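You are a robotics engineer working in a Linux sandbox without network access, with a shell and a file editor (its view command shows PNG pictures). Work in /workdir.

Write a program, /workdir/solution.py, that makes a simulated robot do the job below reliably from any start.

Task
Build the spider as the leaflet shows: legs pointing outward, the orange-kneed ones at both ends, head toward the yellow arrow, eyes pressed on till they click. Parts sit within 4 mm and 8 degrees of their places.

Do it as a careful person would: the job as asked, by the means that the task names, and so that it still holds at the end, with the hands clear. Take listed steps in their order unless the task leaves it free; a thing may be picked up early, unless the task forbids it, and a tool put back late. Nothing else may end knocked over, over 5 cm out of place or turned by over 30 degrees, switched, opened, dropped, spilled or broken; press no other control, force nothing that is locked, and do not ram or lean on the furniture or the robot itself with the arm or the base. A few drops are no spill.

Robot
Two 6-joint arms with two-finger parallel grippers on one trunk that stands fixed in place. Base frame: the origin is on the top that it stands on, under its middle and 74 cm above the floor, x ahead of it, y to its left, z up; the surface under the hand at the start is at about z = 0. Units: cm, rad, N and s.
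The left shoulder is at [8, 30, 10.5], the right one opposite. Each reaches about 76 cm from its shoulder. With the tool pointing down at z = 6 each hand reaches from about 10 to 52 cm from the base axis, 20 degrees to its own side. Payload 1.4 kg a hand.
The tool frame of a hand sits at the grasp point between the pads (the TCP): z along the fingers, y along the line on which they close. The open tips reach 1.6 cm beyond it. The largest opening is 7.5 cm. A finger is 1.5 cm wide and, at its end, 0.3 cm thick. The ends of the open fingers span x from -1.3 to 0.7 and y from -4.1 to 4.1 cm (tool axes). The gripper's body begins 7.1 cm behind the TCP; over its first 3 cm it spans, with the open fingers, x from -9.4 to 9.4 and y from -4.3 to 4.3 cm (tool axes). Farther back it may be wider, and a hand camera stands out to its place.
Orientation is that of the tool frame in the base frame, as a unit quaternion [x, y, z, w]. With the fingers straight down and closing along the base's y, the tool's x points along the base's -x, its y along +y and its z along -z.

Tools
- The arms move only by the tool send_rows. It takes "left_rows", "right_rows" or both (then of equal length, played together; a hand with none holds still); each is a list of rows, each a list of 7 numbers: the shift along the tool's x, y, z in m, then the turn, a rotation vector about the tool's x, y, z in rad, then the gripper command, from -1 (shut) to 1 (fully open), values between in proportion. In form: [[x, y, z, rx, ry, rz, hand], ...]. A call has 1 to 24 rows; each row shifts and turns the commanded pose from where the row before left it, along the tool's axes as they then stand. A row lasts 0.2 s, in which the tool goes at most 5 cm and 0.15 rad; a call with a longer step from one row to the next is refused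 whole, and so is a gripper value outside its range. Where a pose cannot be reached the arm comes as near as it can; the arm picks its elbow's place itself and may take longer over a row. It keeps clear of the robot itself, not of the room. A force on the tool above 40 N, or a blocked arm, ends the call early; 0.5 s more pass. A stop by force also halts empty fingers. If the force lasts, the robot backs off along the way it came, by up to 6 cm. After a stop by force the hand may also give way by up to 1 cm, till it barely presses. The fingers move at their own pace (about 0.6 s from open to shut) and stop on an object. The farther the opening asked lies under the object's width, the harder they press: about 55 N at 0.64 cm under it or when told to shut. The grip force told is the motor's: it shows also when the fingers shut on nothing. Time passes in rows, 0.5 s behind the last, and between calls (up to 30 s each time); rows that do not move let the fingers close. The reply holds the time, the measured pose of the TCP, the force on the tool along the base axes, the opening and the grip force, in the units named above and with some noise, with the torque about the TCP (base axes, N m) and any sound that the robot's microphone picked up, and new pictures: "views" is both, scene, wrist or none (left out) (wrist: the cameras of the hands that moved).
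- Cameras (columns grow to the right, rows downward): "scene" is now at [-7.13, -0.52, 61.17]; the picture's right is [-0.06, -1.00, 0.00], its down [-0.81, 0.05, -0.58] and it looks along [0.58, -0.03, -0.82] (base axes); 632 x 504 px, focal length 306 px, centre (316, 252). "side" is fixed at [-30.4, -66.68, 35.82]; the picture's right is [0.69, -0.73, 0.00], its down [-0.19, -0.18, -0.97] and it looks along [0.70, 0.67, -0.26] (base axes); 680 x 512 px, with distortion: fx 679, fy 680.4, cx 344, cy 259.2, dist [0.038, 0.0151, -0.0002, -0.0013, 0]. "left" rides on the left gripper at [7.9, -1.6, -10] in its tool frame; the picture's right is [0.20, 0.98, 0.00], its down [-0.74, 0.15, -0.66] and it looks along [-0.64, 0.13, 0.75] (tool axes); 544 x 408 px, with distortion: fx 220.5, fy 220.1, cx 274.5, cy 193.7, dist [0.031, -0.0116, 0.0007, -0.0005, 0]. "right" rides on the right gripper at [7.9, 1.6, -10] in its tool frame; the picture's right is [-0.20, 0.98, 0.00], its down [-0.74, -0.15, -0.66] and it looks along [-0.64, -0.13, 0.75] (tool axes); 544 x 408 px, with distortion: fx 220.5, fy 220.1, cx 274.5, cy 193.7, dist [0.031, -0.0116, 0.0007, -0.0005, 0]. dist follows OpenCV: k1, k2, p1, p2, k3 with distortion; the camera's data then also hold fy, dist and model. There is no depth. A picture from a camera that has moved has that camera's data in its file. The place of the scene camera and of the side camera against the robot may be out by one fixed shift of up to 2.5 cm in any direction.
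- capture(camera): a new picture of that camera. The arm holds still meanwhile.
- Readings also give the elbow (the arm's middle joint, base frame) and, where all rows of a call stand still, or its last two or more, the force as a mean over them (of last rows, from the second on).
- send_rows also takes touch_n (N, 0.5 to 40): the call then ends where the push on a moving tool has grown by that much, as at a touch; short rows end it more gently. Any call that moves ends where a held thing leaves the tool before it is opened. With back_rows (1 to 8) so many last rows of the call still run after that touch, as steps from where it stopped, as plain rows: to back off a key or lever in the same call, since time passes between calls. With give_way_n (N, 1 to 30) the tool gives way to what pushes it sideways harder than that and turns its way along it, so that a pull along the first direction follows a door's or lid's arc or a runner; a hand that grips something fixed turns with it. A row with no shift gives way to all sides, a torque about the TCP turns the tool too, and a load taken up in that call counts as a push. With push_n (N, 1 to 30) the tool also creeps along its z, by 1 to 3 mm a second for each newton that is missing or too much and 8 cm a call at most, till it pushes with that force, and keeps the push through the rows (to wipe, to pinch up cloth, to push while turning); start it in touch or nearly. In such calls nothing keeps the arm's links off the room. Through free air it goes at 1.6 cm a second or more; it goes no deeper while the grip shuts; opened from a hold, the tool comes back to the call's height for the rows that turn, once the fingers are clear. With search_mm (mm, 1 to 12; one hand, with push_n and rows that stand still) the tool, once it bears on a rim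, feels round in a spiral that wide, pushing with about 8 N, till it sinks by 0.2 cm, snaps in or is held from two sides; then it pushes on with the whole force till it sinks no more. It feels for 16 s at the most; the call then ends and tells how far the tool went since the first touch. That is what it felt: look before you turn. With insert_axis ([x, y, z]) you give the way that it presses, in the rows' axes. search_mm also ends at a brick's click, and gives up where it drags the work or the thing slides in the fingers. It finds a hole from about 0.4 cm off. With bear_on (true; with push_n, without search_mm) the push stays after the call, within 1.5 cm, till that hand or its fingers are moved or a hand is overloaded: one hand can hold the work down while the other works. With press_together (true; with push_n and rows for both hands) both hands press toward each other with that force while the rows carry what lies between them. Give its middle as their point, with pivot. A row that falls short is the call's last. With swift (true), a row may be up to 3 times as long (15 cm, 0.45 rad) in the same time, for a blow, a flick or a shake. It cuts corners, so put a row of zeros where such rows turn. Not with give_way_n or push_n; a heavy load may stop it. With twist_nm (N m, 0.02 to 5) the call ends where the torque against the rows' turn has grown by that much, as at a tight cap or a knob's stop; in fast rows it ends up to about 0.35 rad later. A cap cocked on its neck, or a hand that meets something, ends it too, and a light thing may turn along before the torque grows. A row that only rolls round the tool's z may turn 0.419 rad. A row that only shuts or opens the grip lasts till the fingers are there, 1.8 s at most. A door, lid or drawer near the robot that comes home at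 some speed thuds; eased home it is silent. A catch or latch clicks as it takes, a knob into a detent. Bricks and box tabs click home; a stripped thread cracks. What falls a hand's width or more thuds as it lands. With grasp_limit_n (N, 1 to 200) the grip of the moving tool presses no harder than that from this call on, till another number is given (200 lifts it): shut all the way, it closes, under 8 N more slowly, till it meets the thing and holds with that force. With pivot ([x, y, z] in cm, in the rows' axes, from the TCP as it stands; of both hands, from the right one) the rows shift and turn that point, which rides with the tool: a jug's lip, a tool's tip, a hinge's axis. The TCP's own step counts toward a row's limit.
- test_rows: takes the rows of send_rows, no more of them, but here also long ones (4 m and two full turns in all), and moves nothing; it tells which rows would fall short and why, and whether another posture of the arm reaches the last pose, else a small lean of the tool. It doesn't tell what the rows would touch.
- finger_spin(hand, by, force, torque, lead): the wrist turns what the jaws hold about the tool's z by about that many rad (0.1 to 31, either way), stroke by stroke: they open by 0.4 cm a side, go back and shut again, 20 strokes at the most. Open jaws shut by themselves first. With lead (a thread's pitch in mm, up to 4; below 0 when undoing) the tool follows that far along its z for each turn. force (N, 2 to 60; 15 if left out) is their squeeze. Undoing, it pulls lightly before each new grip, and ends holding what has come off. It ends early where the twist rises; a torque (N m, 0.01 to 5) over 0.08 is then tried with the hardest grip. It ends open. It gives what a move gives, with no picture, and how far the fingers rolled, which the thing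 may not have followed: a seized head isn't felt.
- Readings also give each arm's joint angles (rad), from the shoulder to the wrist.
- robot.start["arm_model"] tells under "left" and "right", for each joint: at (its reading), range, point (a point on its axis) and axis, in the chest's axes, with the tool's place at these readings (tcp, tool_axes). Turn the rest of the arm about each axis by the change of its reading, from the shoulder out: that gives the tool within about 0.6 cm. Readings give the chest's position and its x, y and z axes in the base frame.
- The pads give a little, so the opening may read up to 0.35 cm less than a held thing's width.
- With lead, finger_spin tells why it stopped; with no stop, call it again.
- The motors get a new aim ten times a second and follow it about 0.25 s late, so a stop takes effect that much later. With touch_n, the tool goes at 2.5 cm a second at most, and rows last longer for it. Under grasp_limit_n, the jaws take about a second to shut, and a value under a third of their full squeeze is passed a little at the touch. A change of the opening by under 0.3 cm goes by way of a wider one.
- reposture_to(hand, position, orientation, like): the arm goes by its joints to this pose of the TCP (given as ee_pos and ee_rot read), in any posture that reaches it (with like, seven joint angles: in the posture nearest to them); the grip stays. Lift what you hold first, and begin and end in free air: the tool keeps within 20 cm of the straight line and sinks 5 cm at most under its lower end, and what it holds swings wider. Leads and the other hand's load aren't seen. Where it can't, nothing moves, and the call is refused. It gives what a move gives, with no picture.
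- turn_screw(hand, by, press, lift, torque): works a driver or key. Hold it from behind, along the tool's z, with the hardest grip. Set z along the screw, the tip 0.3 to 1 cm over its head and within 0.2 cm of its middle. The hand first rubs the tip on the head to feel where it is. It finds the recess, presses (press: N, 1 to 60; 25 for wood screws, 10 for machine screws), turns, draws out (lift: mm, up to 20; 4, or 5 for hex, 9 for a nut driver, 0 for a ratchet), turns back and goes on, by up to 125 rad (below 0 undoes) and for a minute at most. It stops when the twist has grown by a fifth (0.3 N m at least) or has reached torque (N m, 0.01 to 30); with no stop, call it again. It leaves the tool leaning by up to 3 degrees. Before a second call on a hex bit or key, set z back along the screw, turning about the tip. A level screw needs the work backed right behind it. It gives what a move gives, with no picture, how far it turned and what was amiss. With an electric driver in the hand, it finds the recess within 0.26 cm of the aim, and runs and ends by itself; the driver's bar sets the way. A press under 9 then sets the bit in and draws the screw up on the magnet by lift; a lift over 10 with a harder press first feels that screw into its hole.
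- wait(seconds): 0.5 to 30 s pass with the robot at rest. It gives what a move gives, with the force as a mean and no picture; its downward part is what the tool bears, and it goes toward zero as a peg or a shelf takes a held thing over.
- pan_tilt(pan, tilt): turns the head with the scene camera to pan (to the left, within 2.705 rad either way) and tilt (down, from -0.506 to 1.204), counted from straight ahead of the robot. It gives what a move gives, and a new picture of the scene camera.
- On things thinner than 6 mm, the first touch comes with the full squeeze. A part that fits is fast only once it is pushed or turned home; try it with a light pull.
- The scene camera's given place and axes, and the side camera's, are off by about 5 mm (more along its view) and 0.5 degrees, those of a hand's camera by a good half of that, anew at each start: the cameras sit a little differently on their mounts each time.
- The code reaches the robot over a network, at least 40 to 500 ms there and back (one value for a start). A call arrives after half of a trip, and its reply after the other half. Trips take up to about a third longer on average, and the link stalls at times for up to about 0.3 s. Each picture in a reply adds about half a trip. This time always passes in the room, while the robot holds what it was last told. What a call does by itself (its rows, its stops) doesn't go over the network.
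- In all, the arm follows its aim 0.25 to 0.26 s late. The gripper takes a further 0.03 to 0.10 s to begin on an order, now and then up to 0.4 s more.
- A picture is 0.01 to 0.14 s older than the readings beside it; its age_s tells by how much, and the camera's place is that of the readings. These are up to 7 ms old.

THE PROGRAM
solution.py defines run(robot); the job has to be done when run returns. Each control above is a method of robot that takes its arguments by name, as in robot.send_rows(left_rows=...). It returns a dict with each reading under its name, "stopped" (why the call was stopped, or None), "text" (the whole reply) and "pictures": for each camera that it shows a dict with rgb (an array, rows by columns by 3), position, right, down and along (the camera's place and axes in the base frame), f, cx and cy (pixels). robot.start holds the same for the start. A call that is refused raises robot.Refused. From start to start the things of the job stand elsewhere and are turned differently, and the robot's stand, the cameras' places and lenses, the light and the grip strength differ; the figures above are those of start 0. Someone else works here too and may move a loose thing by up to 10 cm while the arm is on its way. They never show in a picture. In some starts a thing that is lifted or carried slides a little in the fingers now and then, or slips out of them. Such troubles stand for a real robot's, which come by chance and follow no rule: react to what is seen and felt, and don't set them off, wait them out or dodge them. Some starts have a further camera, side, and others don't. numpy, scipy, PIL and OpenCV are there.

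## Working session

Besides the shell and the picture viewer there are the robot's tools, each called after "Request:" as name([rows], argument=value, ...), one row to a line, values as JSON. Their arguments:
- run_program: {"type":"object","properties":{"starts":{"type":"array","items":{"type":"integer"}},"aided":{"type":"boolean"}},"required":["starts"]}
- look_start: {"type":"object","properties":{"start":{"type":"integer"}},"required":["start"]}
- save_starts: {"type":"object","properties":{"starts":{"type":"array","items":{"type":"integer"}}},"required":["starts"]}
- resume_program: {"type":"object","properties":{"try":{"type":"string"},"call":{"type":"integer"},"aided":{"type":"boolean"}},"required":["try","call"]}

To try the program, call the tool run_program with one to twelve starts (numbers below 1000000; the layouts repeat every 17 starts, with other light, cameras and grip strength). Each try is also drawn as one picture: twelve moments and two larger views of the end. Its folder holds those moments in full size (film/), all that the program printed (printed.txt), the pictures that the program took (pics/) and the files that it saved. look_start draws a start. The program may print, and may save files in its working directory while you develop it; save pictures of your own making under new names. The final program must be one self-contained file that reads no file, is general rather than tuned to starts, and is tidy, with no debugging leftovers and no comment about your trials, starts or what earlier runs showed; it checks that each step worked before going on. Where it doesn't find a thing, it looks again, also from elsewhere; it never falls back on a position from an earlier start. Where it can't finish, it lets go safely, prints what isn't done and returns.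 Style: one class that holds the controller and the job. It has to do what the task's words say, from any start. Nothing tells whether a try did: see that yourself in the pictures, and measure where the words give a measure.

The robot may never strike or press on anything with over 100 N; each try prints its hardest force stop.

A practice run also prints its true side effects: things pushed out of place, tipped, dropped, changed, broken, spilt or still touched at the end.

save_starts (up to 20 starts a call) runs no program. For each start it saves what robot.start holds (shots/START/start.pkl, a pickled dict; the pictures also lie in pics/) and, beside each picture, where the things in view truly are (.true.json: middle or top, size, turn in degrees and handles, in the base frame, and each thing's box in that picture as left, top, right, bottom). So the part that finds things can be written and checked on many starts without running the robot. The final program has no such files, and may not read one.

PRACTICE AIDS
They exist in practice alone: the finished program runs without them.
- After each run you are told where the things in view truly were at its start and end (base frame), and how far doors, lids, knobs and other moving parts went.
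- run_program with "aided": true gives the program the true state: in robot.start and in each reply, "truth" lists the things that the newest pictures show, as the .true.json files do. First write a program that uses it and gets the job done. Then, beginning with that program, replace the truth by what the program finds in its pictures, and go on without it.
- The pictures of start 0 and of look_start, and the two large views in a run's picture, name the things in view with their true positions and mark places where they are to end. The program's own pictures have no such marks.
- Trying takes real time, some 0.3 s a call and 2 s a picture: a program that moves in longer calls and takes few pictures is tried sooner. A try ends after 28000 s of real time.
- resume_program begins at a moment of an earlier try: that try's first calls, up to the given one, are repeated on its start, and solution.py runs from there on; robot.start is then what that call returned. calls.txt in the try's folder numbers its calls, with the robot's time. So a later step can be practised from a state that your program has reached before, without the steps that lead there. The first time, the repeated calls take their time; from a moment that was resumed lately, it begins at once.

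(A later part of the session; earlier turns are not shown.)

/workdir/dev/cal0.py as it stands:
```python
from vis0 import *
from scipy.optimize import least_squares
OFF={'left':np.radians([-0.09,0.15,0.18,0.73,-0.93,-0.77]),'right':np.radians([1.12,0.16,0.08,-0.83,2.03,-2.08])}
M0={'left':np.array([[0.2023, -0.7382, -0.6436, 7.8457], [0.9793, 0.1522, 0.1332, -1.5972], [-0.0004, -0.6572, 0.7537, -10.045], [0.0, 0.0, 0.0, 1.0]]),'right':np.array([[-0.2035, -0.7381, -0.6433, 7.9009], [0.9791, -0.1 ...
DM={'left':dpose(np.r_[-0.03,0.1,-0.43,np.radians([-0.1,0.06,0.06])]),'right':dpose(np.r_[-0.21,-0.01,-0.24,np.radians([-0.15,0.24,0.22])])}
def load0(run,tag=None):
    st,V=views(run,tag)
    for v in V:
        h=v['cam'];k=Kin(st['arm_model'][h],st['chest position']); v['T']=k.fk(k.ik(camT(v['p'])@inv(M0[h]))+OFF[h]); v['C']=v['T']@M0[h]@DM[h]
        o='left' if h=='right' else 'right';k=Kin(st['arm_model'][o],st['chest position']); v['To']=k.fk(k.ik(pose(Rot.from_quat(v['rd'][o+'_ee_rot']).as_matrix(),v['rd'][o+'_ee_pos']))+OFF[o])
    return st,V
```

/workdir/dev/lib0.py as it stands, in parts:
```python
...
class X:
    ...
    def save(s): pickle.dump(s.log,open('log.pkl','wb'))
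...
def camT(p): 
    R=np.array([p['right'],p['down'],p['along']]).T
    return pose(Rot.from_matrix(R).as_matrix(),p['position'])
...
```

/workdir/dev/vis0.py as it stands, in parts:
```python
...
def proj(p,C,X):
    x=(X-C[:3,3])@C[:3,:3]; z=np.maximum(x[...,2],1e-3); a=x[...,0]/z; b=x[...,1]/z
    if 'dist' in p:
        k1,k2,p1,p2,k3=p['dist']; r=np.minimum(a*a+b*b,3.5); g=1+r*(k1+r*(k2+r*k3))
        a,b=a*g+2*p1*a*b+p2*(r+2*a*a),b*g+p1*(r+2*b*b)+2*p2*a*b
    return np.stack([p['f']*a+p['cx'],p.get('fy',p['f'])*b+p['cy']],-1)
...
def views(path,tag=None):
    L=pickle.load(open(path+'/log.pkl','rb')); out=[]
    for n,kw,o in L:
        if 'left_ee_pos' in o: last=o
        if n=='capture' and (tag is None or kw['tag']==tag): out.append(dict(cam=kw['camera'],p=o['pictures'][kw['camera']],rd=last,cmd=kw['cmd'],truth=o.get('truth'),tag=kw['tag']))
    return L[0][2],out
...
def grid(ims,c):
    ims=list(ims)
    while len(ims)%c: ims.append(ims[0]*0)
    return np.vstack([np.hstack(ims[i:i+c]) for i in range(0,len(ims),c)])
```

```bash
cd /workdir/dev && cat b1.py b5.py b6.py c1.py x3.py x4.py e5.py; cat ../crop.py ../mont.py; cat ../shots/0/pics/000_scene.true.json 2>/dev/null | head -c 3000; ls ../shots/0 ../shots/0/pics
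```

```text
from vis0 import *
from scipy.optimize import least_squares
from scipy import ndimage as ndi
st,V=views('../runs/003_start0','board')
B=pose(rot('z',-93),[34.7,1.5,0]); Z=1.2
def dpose(x): return pose(Rot.from_rotvec(x[3:6]).as_matrix(),x[:3])
def purple(rgb):
    f=rgb.astype('f4')+5; return (f[...,2]-f[...,1])/(f[...,2]+f[...,1])
def samp(im,uv): return ndi.map_coordinates(im,[uv[...,1],uv[...,0]],order=1,cval=np.nan)
def ridge_fit(v,C,P,Tn,rng):
    p=v['p']; uv=proj(p,C,P); t=proj(p,C,P+Tn*.05)-uv; t/=np.linalg.norm(t,axis=1)[:,None]; n=np.c_[-t[:,1],t[:,0]]
    s=np.arange(-rng,rng+.1,.5); g=uv[:,None]+s[None,:,None]*n[:,None]
    r=np.mean([samp(v['r'],g+k*t[:,None]) for k in(-2,-1,0,1,2)],0); ok=np.isfinite(r).all(1); r=np.nan_to_num(r)
    i=np.clip((r*np.exp(-.5*(s/rng)**2)).argmax(1),1,len(s)-2); j=np.arange(len(i))
    for _ in range(2): i=np.clip(i+(r[j,i+1]>r[j,i]).astype(int)-(r[j,i-1]>r[j,i]),1,len(s)-2)
    a,b,c=r[j,i-1],r[j,i],r[j,i+1]; d=s[i]+.5*np.clip(.5*(a-c)/np.minimum(a-2*b+c,-1e-6),-1,1)
    q=uv+d[:,None]*n
    ok&=(b>.02)&(samp(v['pu'],q+3*n)>.08)&(samp(v['pu'],q-3*n)>.08)
    return ok,q,n
def solve(v,C,P,q,n,sc):
    f=lambda x:np.r_[((proj(v['p'],C@dpose(x),P)-q)*n).sum(1),x[:3]/1.,x[3:]/.1]
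    r=least_squares(f,np.zeros(6),loss='cauchy',f_scale=sc); return C@dpose(r.x),r.fun[:-6]
def spokes():
    P=[];Tn=[]
    for k in range(12):
        a=np.radians(15+30*k); d=np.array([np.cos(a),np.sin(a),0])
        for r in np.arange(4,17,.25): P.append(d*r+[0,0,Z]);Tn.append(d)
    return np.array(P),np.array(Tn)
for v in V:
    g=np.log(v['p']['rgb'][...,1].astype('f4')+10); v['r']=cv2.GaussianBlur(g,(0,0),.8)-cv2.GaussianBlur(g,(0,0),2.5); v['pu']=cv2.GaussianBlur(purple(v['p']['rgb']),(0,0),1)
    v['C']=inv(B)@camT(v['p'])
if __name__=='__main__':
  P,Tn=spokes(); O=[]
  for v in V:
    for rng in(25,15,8,4,3):
        ok,q,n=ridge_fit(v,v['C'],P,Tn,rng); v['C'],res=solve(v,v['C'],P[ok],q[ok],n[ok],rng/8)
    print(ok.sum(),'%.2f'%np.median(abs(res)),end='; ')
  pickle.dump([v['C'] for v in V],open('C0.pkl','wb'))
  ims=[]
  for i in(1,2,30):
    v=V[i]
    th,r=np.meshgrid(np.radians(np.arange(0,360,.2)),np.arange(3,19,.04)); uv=proj(v['p'],v['C'],np.stack([r*np.cos(th),r*np.sin(th),r*0+Z],-1)).astype('f4')
    ims.append(cv2.remap(v['p']['rgb'],uv[...,0],uv[...,1],cv2.INTER_CUBIC))
  save('a.png',np.vstack(ims[::2]))
from b3 import *
def web(w,TS=TS):
    r0,dr,s,sy,s2=w;P=[];Tn=[]
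    for k in range(7):
        for j in range(12):
            a=np.radians(15+30*(j+TS)); r=(r0+k*dr)*(1-s*np.sin(np.pi*TS)-s2*4*TS*(1-TS)); p=np.c_[r*np.cos(a),r*np.sin(a),a*0+Z]; P.append(p);Tn.append(np.gradient(p,axis=0))
    Ps,Ts=spokes(); P=np.vstack(P+[Ps])*[1,sy,1];Tn=np.vstack(Tn+[Ts])*[1,sy,1]
    return P,Tn/np.linalg.norm(Tn,axis=1)[:,None]
if __name__=='__main__':
  w=np.array([3.6,2.28,.07,32/30,0]); rg=np.random.default_rng(0)
  P,Tn=web(w); ns=7*12*8
  for v in V:
    for rng in(25,15,8,4,3):
        ok,q,n=ridge_fit(v,v['C'],P[ns:],Tn[ns:],rng); v['C'],res=solve(v,v['C'],P[ns:][ok],q[ok],n[ok],rng/8)
    C=v['C'];Ps=P[ns:]
    J=np.array([((proj(v['p'],C@dpose(np.eye(6)[i]*1e-4*(1 if i<3 else .05)),Ps[ok])-proj(v['p'],C,Ps[ok]))*n[ok]).sum(1) for i in range(6)]).T
    N=np.linalg.svd(J,full_matrices=False)[2][3:]*[1,1,1,.05,.05,.05]
    rb=cv2.GaussianBlur(np.clip(v['r'],-.03,.05)*(cv2.GaussianBlur(v['pu'],(0,0),3)>.1),(0,0),1.2)
    xs=rg.normal(size=(1500,3))@N*1.; sc=[np.nansum(samp(rb,proj(v['p'],C@dpose(x),P[:ns]))) for x in xs]; v['C']=C@dpose(xs[np.argmax(sc)])
  for it in range(6):
    P,Tn=web(w); A=[];b=[];st_=[]
    for v in V:
        for _ in range(2): ok,q,n=ridge_fit(v,v['C'],P,Tn,5 if it<3 else 2); v['C'],res=solve(v,v['C'],P[ok],q[ok],n[ok],.5 if it<3 else .15)
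        st_.append(np.percentile(abs(res),75)); C=v['C']; u=proj(v['p'],C,P[ok]); W=1/np.sqrt(1+(res/.2)**2)
        J=np.array([((proj(v['p'],C@dpose(np.eye(6)[i]*1e-5),P[ok])-u)*n[ok]).sum(1)/1e-5 for i in range(6)]).T*W[:,None]
        K=np.array([((proj(v['p'],C,web(w+np.eye(5)[i]*1e-5)[0][ok])-u)*n[ok]).sum(1)/1e-5 for i in(0,2,3,4)]).T*W[:,None]
        A.append(K-J@np.linalg.lstsq(J,K)[0]); b.append(res*W)
    w[[0,2,3,4]]-=np.linalg.lstsq(np.vstack(A),np.hstack(b))[0]; print(w.round(4).tolist(),np.median(st_))
  print(np.array(st_)); pickle.dump([v['C'] for v in V],open('C4.pkl','wb'))
  O=np.array([ortho(v['p'],v['C'],np.eye(4),Z,18,25) for v,s in zip(V,st_) if s<.3]); w=(O.max(-1)>70)[...,None]; M=(O*w).sum(0,dtype='f4')/np.maximum(w.sum(0),1); np.save('M.npy',M); save('a.png',M.astype('u1'))
from b5 import *
W=np.array([3.6,2.25,.019,32/30,.053]); WP,WT=web(W)
def refine(v,rs=(3,2,2)):
    for rng in rs: ok,q,n=ridge_fit(v,v['C'],WP,WT,rng); v['C'],res=solve(v,v['C'],WP[ok],q[ok],n[ok],rng/10)
    return ok.sum(),np.median(abs(res))
if __name__=='__main__':
  for v,C in zip(V,pickle.load(open('C4.pkl','rb'))):
    C[:3,3]=(C[:3,3]-[0,0,Z])*2.25/2.28+[0,0,Z]; v['C']=C; refine(v)
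  pickle.dump([v['C'] for v in V],open('C5.pkl','wb'))
  for c in([1.9,1,0],[1.5,3,0],[0,-6.3,0],[0,9.5,0]):
    sc={}
    for z in np.arange(3,5.6,.05):
        M=np.mean([ortho(v['p'],v['C'],pose(None,c),z,1.2,20)[...,1] for v in V],0); sc[z]=(np.array(np.gradient(M))**2).sum()
    print(c,max(sc,key=sc.get))
  M=np.median([ortho(v['p'],v['C'],pose(None,[0,0,0]),5.2,5,80) for v in V],0).astype('u1')
  M2=[np.median([ortho(v['p'],v['C'],pose(None,[0,y,0]),z,2.5,80) for v in V],0).astype('u1') for y,z in((9,3.6),(-6,3.6))]
  save('a.png',np.hstack([M,np.vstack(M2)[:801]]))
from b7 import *
for h in('left','right'):
    k=Kin(st['arm_model'][h],st['chest position']); U=[v for v in V if v["cam"]==h and np.linalg.norm((B@v["C"])[:3,3]-v["p"]["position"])<4]; print(len(U))
    Trd=lambda o:pose(Rot.from_quat(o[h+'_ee_rot']).as_matrix(),o[h+'_ee_pos'])
    Ms=[inv(Trd(v['rd']))@camT(v['p']) for v in U]; M=pose(Rot.from_matrix([m[:3,:3] for m in Ms]).mean().as_matrix(),np.mean([m[:3,3] for m in Ms],0)); print(M.round(4).tolist(), np.std([m[:3,3] for m in Ms],0))
    Q=np.array([k.ik(camT(v['p'])@inv(M)) for v in U]); dQ=np.sign(np.diff(np.r_[Q[:1],Q],axis=0))
    def model(x,i,mode):
        q=Q[i]+x[:6]
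        if mode>=1: q=q+x[15:21]*(Q[i]-Q.mean(0))
        if mode>=2: q=q+x[21:27]*dQ[i]
        return k.fk(q)@M@dpose(x[6:12])
    def f(x,mode):
        Bw=pose(None,[0,0,.4])@B@dpose([x[12],x[13],0,0,0,x[14]]); r=[]
        for i,v in enumerate(U):
            A=model(x,i,mode)@inv(M); O=Bw@v['C']@inv(M); r.append(np.r_[A[:3,3]-O[:3,3],15*rv(A[:3,:3]@O[:3,:3].T)])
        return np.r_[np.ravel(r),x[:6]*.5,x[6:9]*.1,x[9:12]*8,x[12:14],x[14]*8,x[15:]*.5]
    r=f(np.zeros(27),0)[:-27].reshape(-1,6); print('raw',r.mean(0)*[1,1,1,3.8,3.8,3.8],r.std(0)*[1,1,1,3.8,3.8,3.8])
    for mode in(0,1,2):
        s=least_squares(f,np.zeros(27),args=(mode,)); x=s.x; r=s.fun[:-27].reshape(-1,6)
        print(mode,'rms',r.std(0)*[1,1,1,3.8,3.8,3.8],'off',np.degrees(x[:6]),'cam',x[6:9],np.degrees(x[9:12]),x[12:15]); 
    print(x[15:21]*100,np.degrees(x[21:]))

def dpose(x): return pose(Rot.from_rotvec(x[3:6]).as_matrix(),x[:3])
HS=np.array([[0,s*3.9,1,.8] for s in(1,-1)]+[[-.6,s*4.3,-2,1.6] for s in(1,-1)]+[[-2.5,s*4.8,-5.5,3.2] for s in(1,-1)]+[[-7,s*3,-8,3.2] for s in(1,-1)]+[[-3,0,-9,4],[-4.4,0,-14,4],[-4.4,0,-20,5],[8.5,0,-11,3],[3,0,-12,2]],float)
def hs(T): return HS[:,:3]@T[:3,:3].T+T[:3,3]
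def viewpose(x,h,tg,d,az,el,rng,zmin=lambda P:12,other=None,up=(.2,.55),n=400):
    c=np.array(tg)+d*np.array([np.cos(np.radians(el))*np.cos(np.radians(az)),np.cos(np.radians(el))*np.sin(np.radians(az)),np.sin(np.radians(el))])
    z=(tg-c)/d; a=np.cross(z,[0.01,0,1]);a/=np.linalg.norm(a); R0=np.c_[a,np.cross(z,a),z]; best=None
    q0=x.k[h].ik(x.cmd[h])
    for i in range(n):
        C=pose(R0@rot('z',rng.uniform(0,360))@rot('x',-np.degrees(rng.uniform(*up)))@rot('y',rng.uniform(-25,25)),c); T=C@inv(x.mount[h])
        if x.k[h].margin(T)<.06: continue
        P=hs(T)
        if (P[:,2]-HS[:,3]<zmin(P)).any() or (P[:,0]+HS[:,3]>54).any() or (P[:,0]-HS[:,3]<13).any(): continue
        if other is not None and (np.linalg.norm(P[:,None]-other[None,:,:3],axis=2)-HS[:,3:]-other[:,3]<1.5).any(): continue
        s=np.abs(x.k[h].ik(T)-q0).sum()
        if best is None or s<best[0]: best=(s,T)
def pathok(x,h,T,zmin,other=None):
    k=x.k[h];a=k.ik(x.cmd[h]);b=k.ik(T)
    for t in np.linspace(0,1,30):
        P=hs(k.fk(a+(b-a)*t))
        if (P[:,2]-HS[:,3]<zmin(P)-.5).any() or (P[:,0]+HS[:,3]>56).any() or (P[:,0]-HS[:,3]<12).any(): return False
        if other is not None and (np.linalg.norm(P[:,None]-other[None,:,:3],axis=2)-HS[:,3:]-other[:,3]<1).any(): return False
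    return True
def zmap(truth):
    def f(P):
        z=np.full(len(P),3.)
        for t in truth:
            u=(P[:,:2]-t['centre'][:2])@rot('z',t['yaw'])[:2,:2]; z=np.where((np.abs(u)<np.array(t['size'][:2])/2+HS[:,3:]+1.5).all(1),np.maximum(z,t['foot_top_z'][1]+1.5),z)
        return np.where((P[:,0]>38)&(P[:,1]<-34),np.maximum(z,12),z)
    return f
def lift(x):
    x.go(left=tool([39.7,29.6,14]),right=tool([39.7,-29.6,14]),show=False)
    x.go(left=tool([36,30,24],0,-25),right=tool([36,-30,24],0,-25),show=False)
    for h,sg in(('left',1),('right',-1)): x.sync(h,tool([33,30*sg,24],0,-25))
def calib(x,h,N=6):
    sg=1 if h=='left' else -1; n=0; rng=np.random.default_rng(3)
    while n<N:
        p=np.array([rng.uniform(22,44),sg*rng.uniform(-6,22),rng.uniform(15,22)])
        T=tool(p,sg*rng.uniform(-150,70),rng.uniform(-35,25),rng.uniform(-30,30))
        if x.k[h].margin(T)<.08: continue
        c=inv(T@x.mount[h])@[35,0,3,1]
        if c[2]<5 or abs(c[0]/c[2])>.6 or not -.6<c[1]/c[2]<-.2: continue
        x.goj(h,T,show=False); x.cap(h,'board'); n+=1
    x.goj(h,tool([33,30*sg,24],0,-25),show=False)
def orbit(x,h,tg,tag,d,zm,rng,views,**kw):
    sg=1 if h=='left' else -1; n=0
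    for az,el in views:
        T=viewpose(x,h,np.array(tg,float),d,az,el,rng,zm,**kw)
        if T is None: continue
        if not pathok(x,h,T,zm,kw.get('other')):
            P=tool([33,30*sg,24],0,-25)
            if not pathok(x,h,P,zm,kw.get('other')): continue
            x.goj(h,P,show=False)
            if not pathok(x,h,T,zm,kw.get('other')): continue
        x.goj(h,T,show=False); x.cap(h,tag); n+=1
    print(tag,n)

def fkv(k,Q):
    a=np.cumsum(Q[:,1:4],1); L=np.array([k.l1,k.l2,k.l3]); u=k.r0+np.sin(a)@L
    W=k.base+np.c_[u*np.cos(Q[:,0]),u*np.sin(Q[:,0]),np.cos(a)@L]
    R=(Rot.from_euler('z',Q[:,0])*Rot.from_euler('YXZ',np.c_[a[:,2],Q[:,4],Q[:,5]])).as_matrix()
    return R,W+R@k.off
def orbit2(x,h,tg,tag,d,zm,rng,n,other=None,vr=(-.52,-.33)):
    k=x.k[h];sg=1 if h=='left' else -1;tg=np.array(tg,float);S=[]
    for rep in range(6):
        Q=rng.uniform(np.maximum(k.lo+.06,[-1.7,-1.2,0,-9,-9,-9]),np.minimum(k.hi-.06,[1.7,1.6,9,9,9,9]),(150000,6)); R,p=fkv(k,Q); M=x.mount[h]
        c=p+R@M[:3,3]; l=np.einsum('ni,nij->nj',tg-c,R@M[:3,:3]); D=np.linalg.norm(l,axis=1)
        ok=(l[:,2]>0)&(D>d[0])&(D<d[1])&(abs(l[:,0]/l[:,2])<.65)&(l[:,1]/l[:,2]>vr[0])&(l[:,1]/l[:,2]<vr[1])
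        for i in np.where(ok)[0]:
            T=pose(R[i],p[i]);P=hs(T)
            if (P[:,2]-HS[:,3]<zm(P)).any() or (P[:,0]+HS[:,3]>54).any() or (np.linalg.norm(P[:,:2]-k.base[:2],axis=1)-HS[:,3]<9).any() or (P[:,0]<8).any() or ((P[:,0]-HS[:,3]<13)&(abs(P[:,1])<12)).any(): continue
            if other is not None and (np.linalg.norm(P[:,None]-other[None,:,:3],axis=2)-HS[:,3:]-other[:,3]<2).any(): continue
            S.append((T,(c[i]-tg)/D[i]))
    if not S: print(tag,'none'); return
    Dv=np.array([s[1] for s in S]); ch=[int(Dv[:,2].argmin())]
    while len(ch)<min(n,len(S)): ch.append(int((Dv@Dv[ch].T).max(1).argmin()))
    m=0
    while ch:
        q=k.ik(x.cmd[h]); ch.sort(key=lambda i:abs(k.ik(S[i][0])-q).max()); T=S[ch.pop(0)][0]
        if not pathok(x,h,T,zm,other):
            P=tool([33,30*sg,24],0,-25)
            if not pathok(x,h,P,zm,other): continue
            x.goj(h,P,show=False)
            if not pathok(x,h,T,zm,other): continue
        x.goj(h,T,show=False)
        if any('reach' in key for key in x.last): x.sync(h,x.T(h)); continue
        x.call('wait',seconds=.5); x.cap(h,tag); m+=1
    print(tag,len(S),m)
    P=tool([33,30*sg,24],0,-25)
    if not pathok(x,h,P,zm,other):
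        T=x.cmd[h]@pose(None,[0,0,-5])
        if k.margin(T)>0: x.goj(h,T,show=False)
    x.goj(h,P,show=False)
OFF={'left':np.radians([-0.09,0.15,0.18,0.73,-0.93,-0.77]),'right':np.radians([1.12,0.16,0.08,-0.83,2.03,-2.08])}
def main(x):
    rng=np.random.default_rng(1); tr=x.r.start['truth']; zm=zmap(tr); lift(x)
    get=lambda n:[t for t in tr if t['name']==n]
    first=get('spider head')[0]['yaw']==47
    def C(h,T): k=x.k[h]; return k.fk(k.ik(T)-OFF[h])
    def dither(h):
        q=x.k[h].ik(x.cmd[h]); x.play(h,[q+np.radians(1)*(1-j/11)*(-1)**j*np.array([1,1,-1,1,1,1]) for j in range(12)])
    def grip(h,g):
        x.grip[h]=g; o=x.call('send_rows',**{h+'_rows':[[0]*6+[g]]*2}); print('grip',o[h+'_opening'],o[h+'_grip_force'])
    up=lambda T,d:pose(None,[0,0,d])@T
    def show(h,tag,T,w,lf,d,n,c):
        o='left' if h=='right' else 'right'; sg=1 if h=='left' else -1
        x.grip[h]=w/3.75-1; x.goj(h,C(h,up(T,lf)),show=False); dither(h); x.cap(h,tag+'_pre'); x.go(**{h:C(h,T)},step=1,show=False); dither(h); x.cap(h,tag+'_at'); grip(h,-1); x.cap(h,tag+'_held')
        x.go(**{h:C(h,up(T,lf))},step=.7,show=False); x.goj(h,tool([33,30*sg,24],0,-25),show=False)
        S=tool([33,2*sg,21],-50*sg,-45); x.goj(h,S,show=False); x.call('wait',seconds=.5); x.cap(h,tag+'_own')
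        cc=(S@[*c,1])[:3]
        orbit2(x,o,cc,tag+'_shown',d,zm,rng,n,other=np.r_[np.c_[hs(S),HS[:,3]],[[*cc,3 if 'leg' not in tag else 8]]])
        x.goj(h,tool([33,30*sg,24],0,-25),show=False); x.goj(h,C(h,up(T,lf)),show=False)
        x.go(**{h:C(h,up(T,2.5))},step=1,show=False); dither(h); x.cap(h,tag+'_back'); x.go(**{h:C(h,up(T,.05))},step=.3); grip(h,w/3.75-1); x.go(**{h:C(h,up(T,lf))},step=1,show=False); x.goj(h,tool([33,30*sg,24],0,-25),show=False)
    if first:
        k=x.k['left']; T=tool([34,8,17],-40,-30); q=k.ik(T); x.goj('left',T); mid=(T@[-4.4,0,-6,1])[:3]
        best=None
        for az in range(-130,-60,10):
            Vw=viewpose(x,'right',mid,32,az,15,rng,zm,up=(.38,.45))
            if Vw is not None: best=Vw; break
        x.goj('right',best)
        for g,rs in((1,np.linspace(-115,115,11)),(-1,np.linspace(115,-115,7))):
            x.grip['left']=g
            for r in rs:
                q[5]=np.radians(r); x.goj('left',k.fk(q),show=False); x.call('wait',seconds=.5); x.cap('right','hand')
        q[5]=0; x.goj('right',tool([33,-30,24],0,-25)); x.goj('left',tool([26,8,15],-40,0))
        for g in(-1,-.65,-.3,.3,1): grip('left',g); x.cap('left','fingers')
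        x.goj('left',tool([33,30,24],0,-25))
        show('left','eye',tool([25.9,21.4,3.1]),4,6,(7,11),5,[0,0,1.3])
        show('right','abdomen',tool([23.6,-36.6,4.8],-6),7.5,8,(12,17),9,[0,0,1])
        c=np.array([37.6,-23.7,0])+rot('z',5)@[-4.3,0,8.2]
        show('right','longleg',tool(c,5,-15),3.2,11,(14,22),10,[-1,0,2.5])
        c=np.array([35.9,-19.6,0])+rot('z',5)@[-3.6,0,7.4]
        show('right','shortleg',tool(c,5,-15),3.2,11,(14,20),10,[-1,0,2.5])
    elif get('spider abdomen')[0]['tilt']:
        calib(x,'right'); orbit2(x,'right',get('spider abdomen')[0]['centre'],'abdomen',(14,20),zm,rng,9)
        calib(x,'left'); orbit2(x,'left',get('spider head')[0]['centre'],'head',(11,17),zm,rng,14)
    else:
        calib(x,'left')
        for t in get('spider head')+get('spider eye'):
            if t['tilt']: orbit2(x,'left',t['centre'],t['name'][7:],(11,17),zm,rng,10)
        if get('spider abdomen')[0]['yaw']==-74: calib(x,'right'); orbit2(x,'right',get('spider abdomen')[0]['centre'],'abdomen',(14,20),zm,rng,10)
import sys,cv2
# crop.py in out x0 y0 x1 y1 scale
im=cv2.imread(sys.argv[1]); x0,y0,x1,y1=map(int,sys.argv[3:7]); s=float(sys.argv[7])
cv2.imwrite(sys.argv[2],cv2.resize(im[y0:y1,x0:x1],None,fx=s,fy=s,interpolation=cv2.INTER_CUBIC))
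import sys,cv2,numpy as np,os
# mont.py out cols scale files...
out,cols,s=sys.argv[1],int(sys.argv[2]),float(sys.argv[3]); ims=[]
for f in sys.argv[4:]:
    im=cv2.imread(f); im=cv2.resize(im,(int(544*s),int(408*s)),interpolation=cv2.INTER_CUBIC if s>1 else cv2.INTER_AREA); cv2.putText(im,os.path.basename(f)[:-4],(5,18),0,.6,(0,0,255),2); ims.append(im)
while len(ims)%cols: ims.append(ims[0]*0)
cv2.imwrite(out,np.vstack([np.hstack(ims[i:i+cols]) for i in range(0,len(ims),cols)]))
{"time_s": 0.0, "things": [{"name": "web board", "centre": [34.7, 1.5, 2.6], "size": [30.0, 32.0, 5.2], "yaw": -93.0, "tilt": 0, "foot_top_z": [0.0, 5.2], "box": [228, 209, 367, 326]}, {"name": "long spider leg", "centre": [37.9, -27.8, 6.1], "size": [14.5, 1.3, 9.8], "yaw": 5.0, "tilt": 0, "foot_top_z": [1.2, 11.0], "box": [409, 211, 435, 258]}, {"name": "long spider leg", "centre": [37.6, -23.7, 6.1], "size": [14.5, 1.3, 9.8], "yaw": 5.0, "tilt": 0, "foot_top_z": [1.2, 11.0], "box": [391, 213, 417, 260]}, {"name": "short spider leg", "centre": [37.0, -32.1, 5.5], "size": [11.8, 1.3, 8.6], "yaw": 5.0, "tilt": 0, "foot_top_z": [1.2, 9.8], "box": [426, 217, 453, 255]}, {"name": "short spider leg", "centre": [35.9, -19.6, 5.5], "size": [11.8, 1.3, 8.6], "yaw": 5.0, "tilt": 0, "foot_top_z": [1.2, 9.8], "box": [378, 223, 399, 263]}, {"name": "short spider leg", "centre": [44.5, 21.9, 5.5], "size": [11.8, 1.3, 8.6], "yaw": 0.0, "tilt": 0, "foot_top_z": [1.2, 9.8], "box": [204, 206, 221, 242]}, {"name": "short spider leg", "centre": [44.4, 30.3, 5.5], "size": [11.8, 1.3, 8.6], "yaw": 0.0, "tilt": 0, "foot_top_z": [1.2, 9.8], "box": [167, 208, 180, 244]}, {"name": "long spider leg", "centre": [45.8, 26.1, 6.1], "size": [14.5, 1.3, 9.8], "yaw": 0.0, "tilt": 0, "foot_top_z": [1.2, 11.0], "box": [187, 199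, 206, 243]}, {"name": "long spider leg", "centre": [45.7, 34.5, 6.1], "size": [14.5, 1.3, 9.8], "yaw": 0.0, "tilt": 0, "foot_top_z": [1.2, 11.0], "box": [150, 201, 174, 246]}, {"name": "spider abdomen", "centre": [23.8, -36.6, 3.6], "size": [5.8, 10.4, 7.3], "yaw": -96.0, "tilt": 0, "foot_top_z": [0.0, 7.3], "box": [464, 263, 488, 305]}, {"name": "spider head", "centre": [30.1, 33.9, 3.8], "size": [4.8, 5.3, 5.2], "yaw": 47.0, "tilt": 0, "foot_top_z": [1.2, 6.4], "box": [135, 269, 167, 290]}, {"name": "spider eye", "centre": [25.9, 21.4, 2.2], "size": [1.7, 1.7, 1.9], "yaw": -53.0, "tilt": 0, "foot_top_z": [1.2, 3.1], "box": [204, 292, 213, 301]}, {"name": "spider eye", "centre": [35.8, 20.2, 2.2], "size": [1.7, 1.7, 1.9], "yaw": 4.0, "tilt": 0, "foot_top_z": [1.2, 3.1], "box": [215, 254, 224, 263]}, {"name": "parts stand", "centre": [39.2, 28.2, 2.4], "size": [17.0, 32.0, 4.8], "yaw": -90.0, "tilt": 0, "foot_top_z": [0.0, 4.8], "box": [136, 202, 231, 316]}, {"name": "parts stand", "centre": [31.2, -26.3, 2.4], "size": [17.0, 32.0, 4.8], "yaw": -85.0, "tilt": 0, "foot_top_z": [0.0, 4.8], "box": [365, 211, 476, 338]}, {"name": "yellow plug", "centre": [34.9, -46.0, 0.7], "size": [1.4, 1.4, 5.4], "yaw": 176.0, "tilt": 90, "foot_top_z": [0.0, 1.4], "box": [482, 245, 494, 253]}]}../shots/0:
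pics
start.pkl

../shots/0/pics:
000_left.json
000_left.png
000_left.true.json
000_right.json
000_right.png
000_right.true.json
000_scene.json
000_scene.png
000_scene.true.json
000_side.json
000_side.png
000_side.true.json
```

View /workdir/start0/pics/000_scene.png

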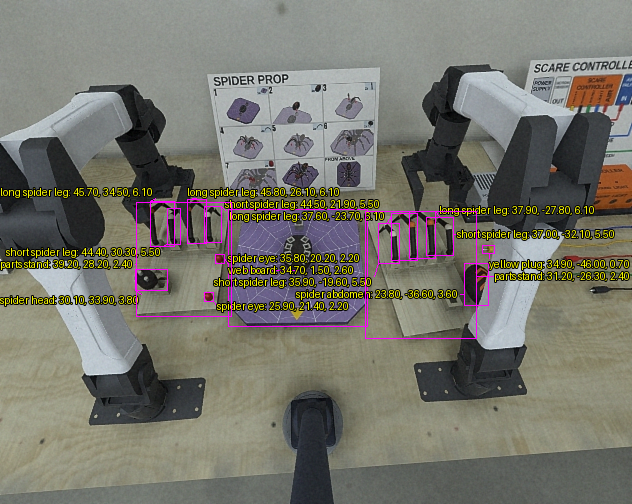

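```bash
cd /workdir/dev && cat > v1.py <<'EOF'
from cal0 import *
import sys
def crop(v,c,r,n=360):
    C=v['C']; z=np.array(c)-C[:3,3]; d=np.linalg.norm(z); z/=d; a=np.cross(z,[0,0,1.]); a/=np.linalg.norm(a); b=np.cross(z,a)
    g=np.linspace(-r,r,n); X=np.array(c)+g[None,:,None]*a+g[:,None,None]*b
    uv=proj(v['p'],C,X).astype('f4'); im=cv2.remap(v['p']['rgb'],uv[...,0],uv[...,1],cv2.INTER_CUBIC)
    im=(255*(im/255.)**.7).astype('u1')
    cv2.putText(im,'d%.0f az%.0f el%.0f'%(d,np.degrees(np.arctan2(-z[1],-z[0])),np.degrees(np.arcsin(-z[2]))),(3,14),0,.5,(255,0,0),1); return im
if __name__=='__main__':
    st,V=load0('../runs/005_start0','head'); ims=[crop(v,[30.1,33.9,3.8],4) for v in V]
    st,V=load0('../runs/005_start0','abdomen'); ims+=[crop(v,[23.8,-36.6,3.6],7) for v in V]
    st,V=load0('../runs/006_start0','abdomen_shown'); ims+=[crop(v,v['To'][:3,3],7) for v in V]
    save('a.png',grid(ims,4))
EOF
python v1.py
```

```text
(no output)
```

View /workdir/tmp/a.png

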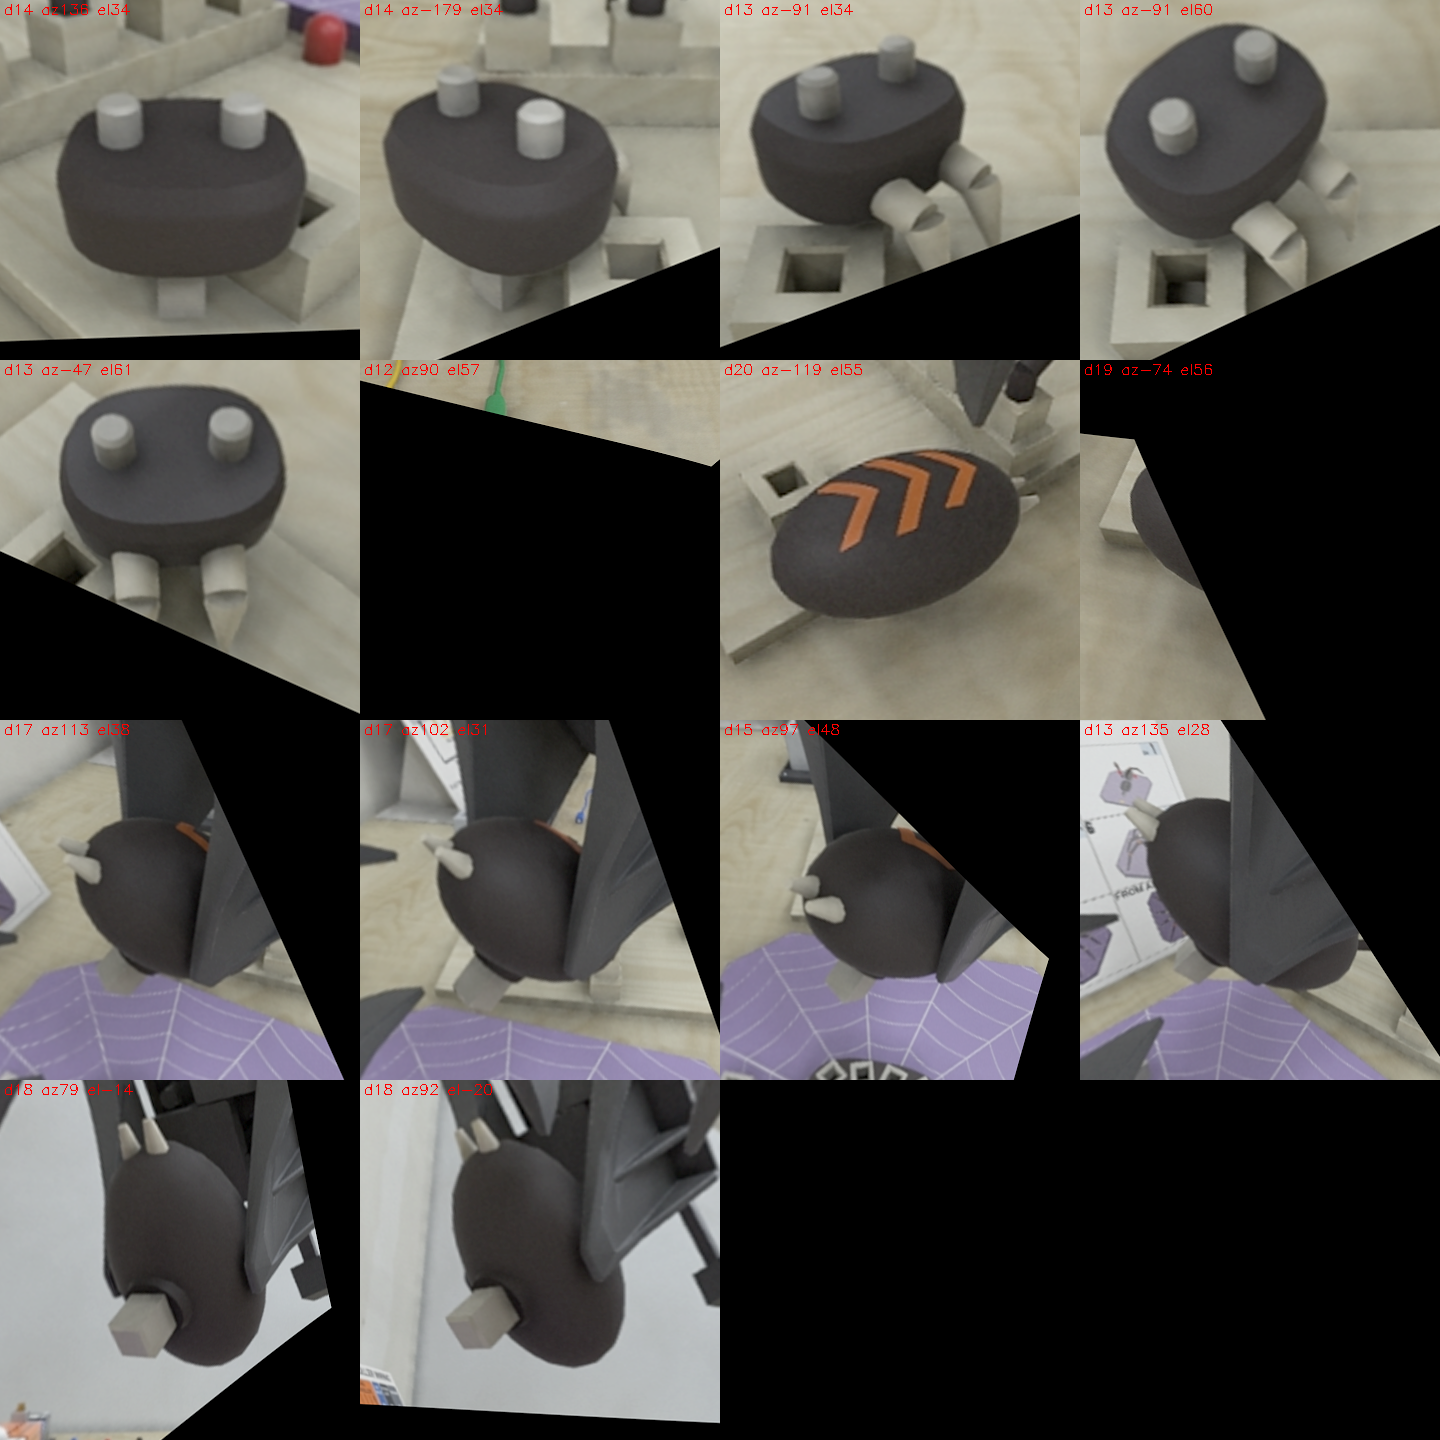

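```bash
cd /workdir/dev && cat > v2.py <<'EOF'
from v1 import *
st,V=load0('../runs/005_start0','legs'); ims=[crop(v,[37.3,-26,5.5] if v['cam']=='right' else [45,28,5.5],11,480) for v in V]
print([v['cam'] for v in V])
save('a.png',grid(ims[:9],3))
EOF
python v2.py
```

```text
['right', 'right', 'right', 'right', 'right', 'right', 'right', 'right', 'right', 'right', 'right']
```

View /workdir/tmp/a.png

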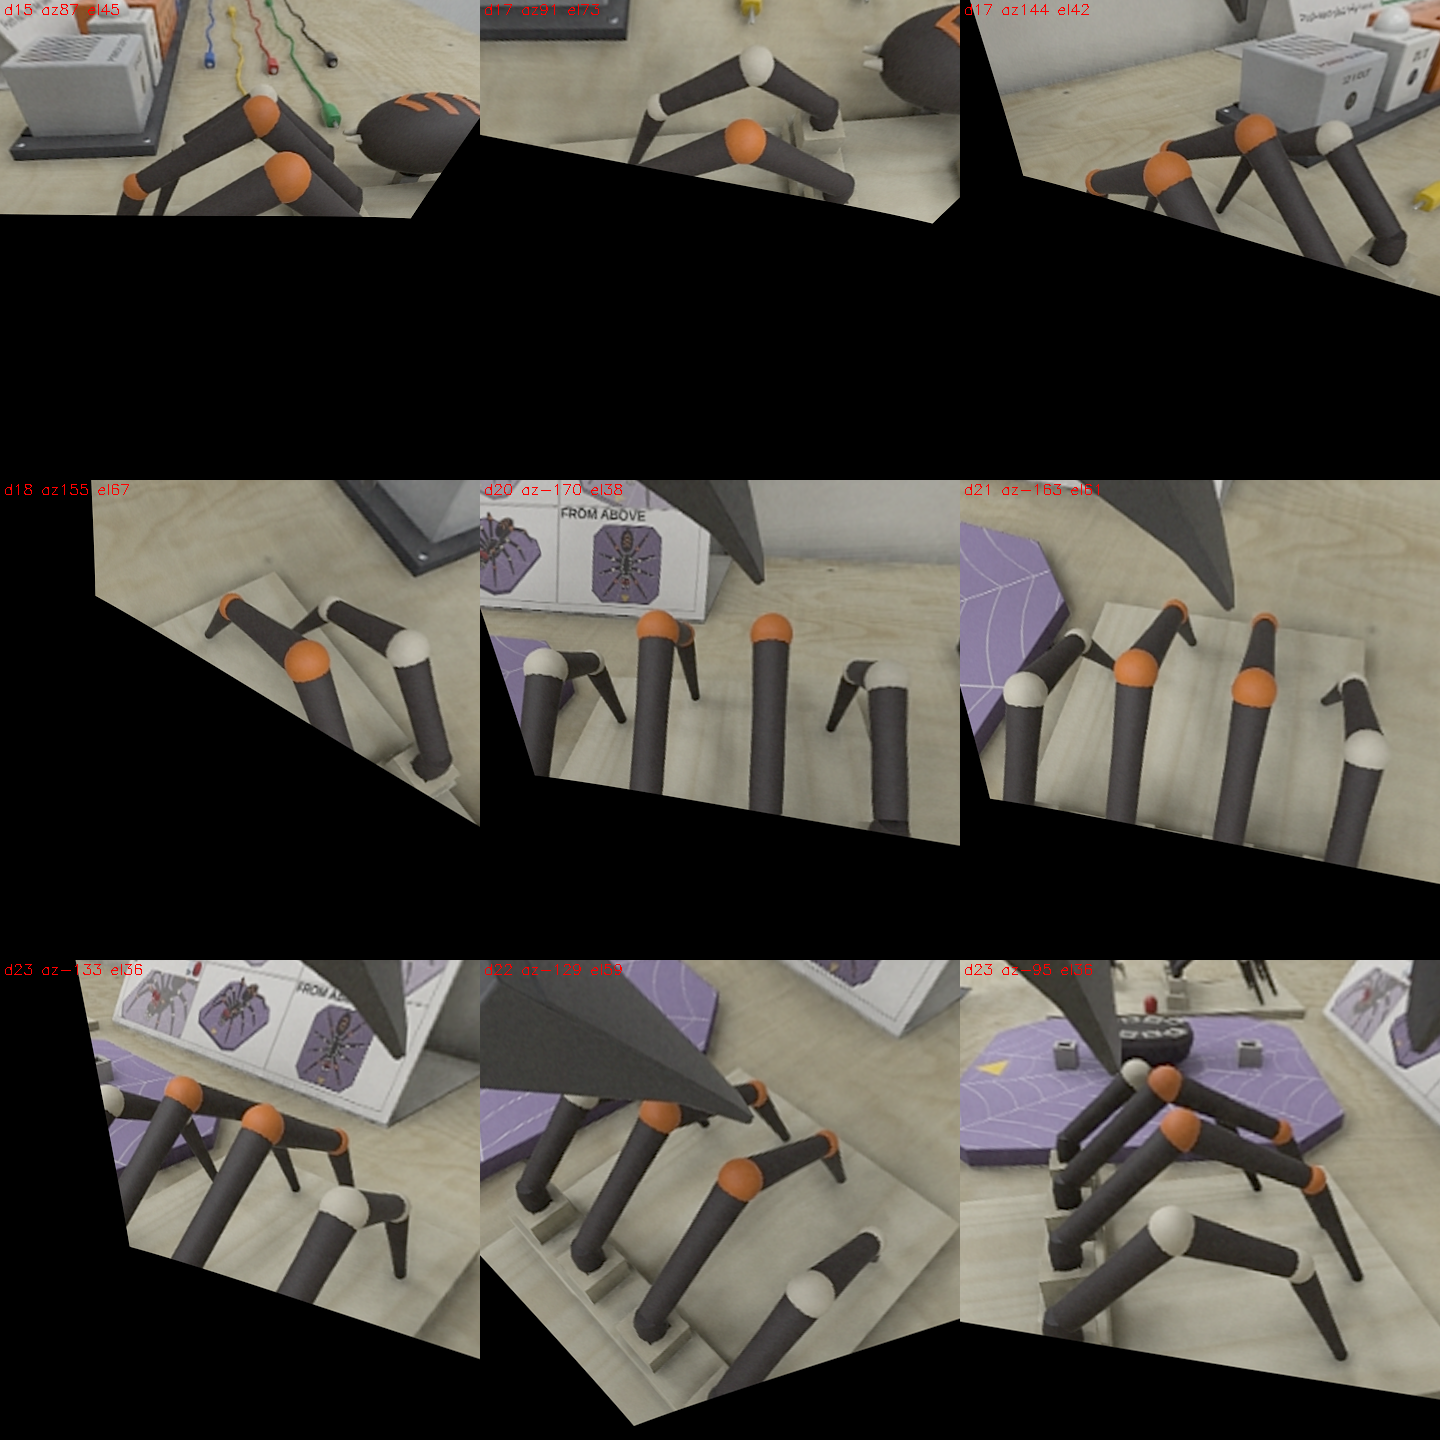

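```bash
cd /workdir/dev && cat > v3.py <<'EOF'
from vis0 import *
import json
ims=[]
for s in (0,2,3,5,6,9,11,12,13,14,15,16):
    st=pickle.load(open(f'../shots/{s}/start.pkl','rb')); p=st['pictures']['scene']
    y,x=np.meshgrid(np.arange(85,-85,-.33),np.arange(85,-10,-.33)); uv=proj(p,camT(p),np.stack([x,y,0*x],-1)).astype('f4')
    im=cv2.remap(p['rgb'],uv[...,0],uv[...,1],cv2.INTER_CUBIC)
    for X in range(0,81,10):
        for Y in range(-80,81,10): cv2.circle(im,(int((85-Y)/.33),int((85-X)/.33)),1 if X%50 and Y%40 else 2,(255,0,0) if X%50 and Y%40 else (0,0,255),-1)
    cv2.putText(im,str(s),(3,18),0,.6,(255,0,0),2); ims.append(im)
save('a.png',grid(ims,3))
names={}
for s in range(17):
    seen=set()
    for c in('scene','left','right','side'):
        try: T=json.load(open(f'../shots/{s}/pics/000_{c}.true.json'))['things']
        except: continue
        for t in T:
            k=(t['name'],tuple(t['centre']))
            if k in seen or 'spider' in t['name'] or 'stand' in t['name']: continue
            seen.add(k); names.setdefault(t['name'],[]).append((s,t['centre'][:2]))
for n in names: print(n,names[n] if n=='web board' or 'plug' not in n else len(names[n]))
EOF
python v3.py
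```

```text
web board [(0, [34.7, 1.5]), (1, [36.2, -2.8]), (2, [39.3, -2.5]), (3, [33.8, -0.5]), (4, [35.8, -1.7]), (5, [37.5, -1.9]), (6, [36.3, 1.8]), (7, [38.2, -1.2]), (8, [35.6, -0.2]), (9, [39.3, 39.4]), (10, [37.6, 0.0]), (11, [32.0, 2.0]), (12, [36.7, 1.9]), (13, [34.0, -0.3]), (14, [34.9, 0.4]), (15, [39.4, -1.4]), (16, [35.3, -0.4])]
yellow plug 16
blue plug 1
red plug 1
black plug 1
```

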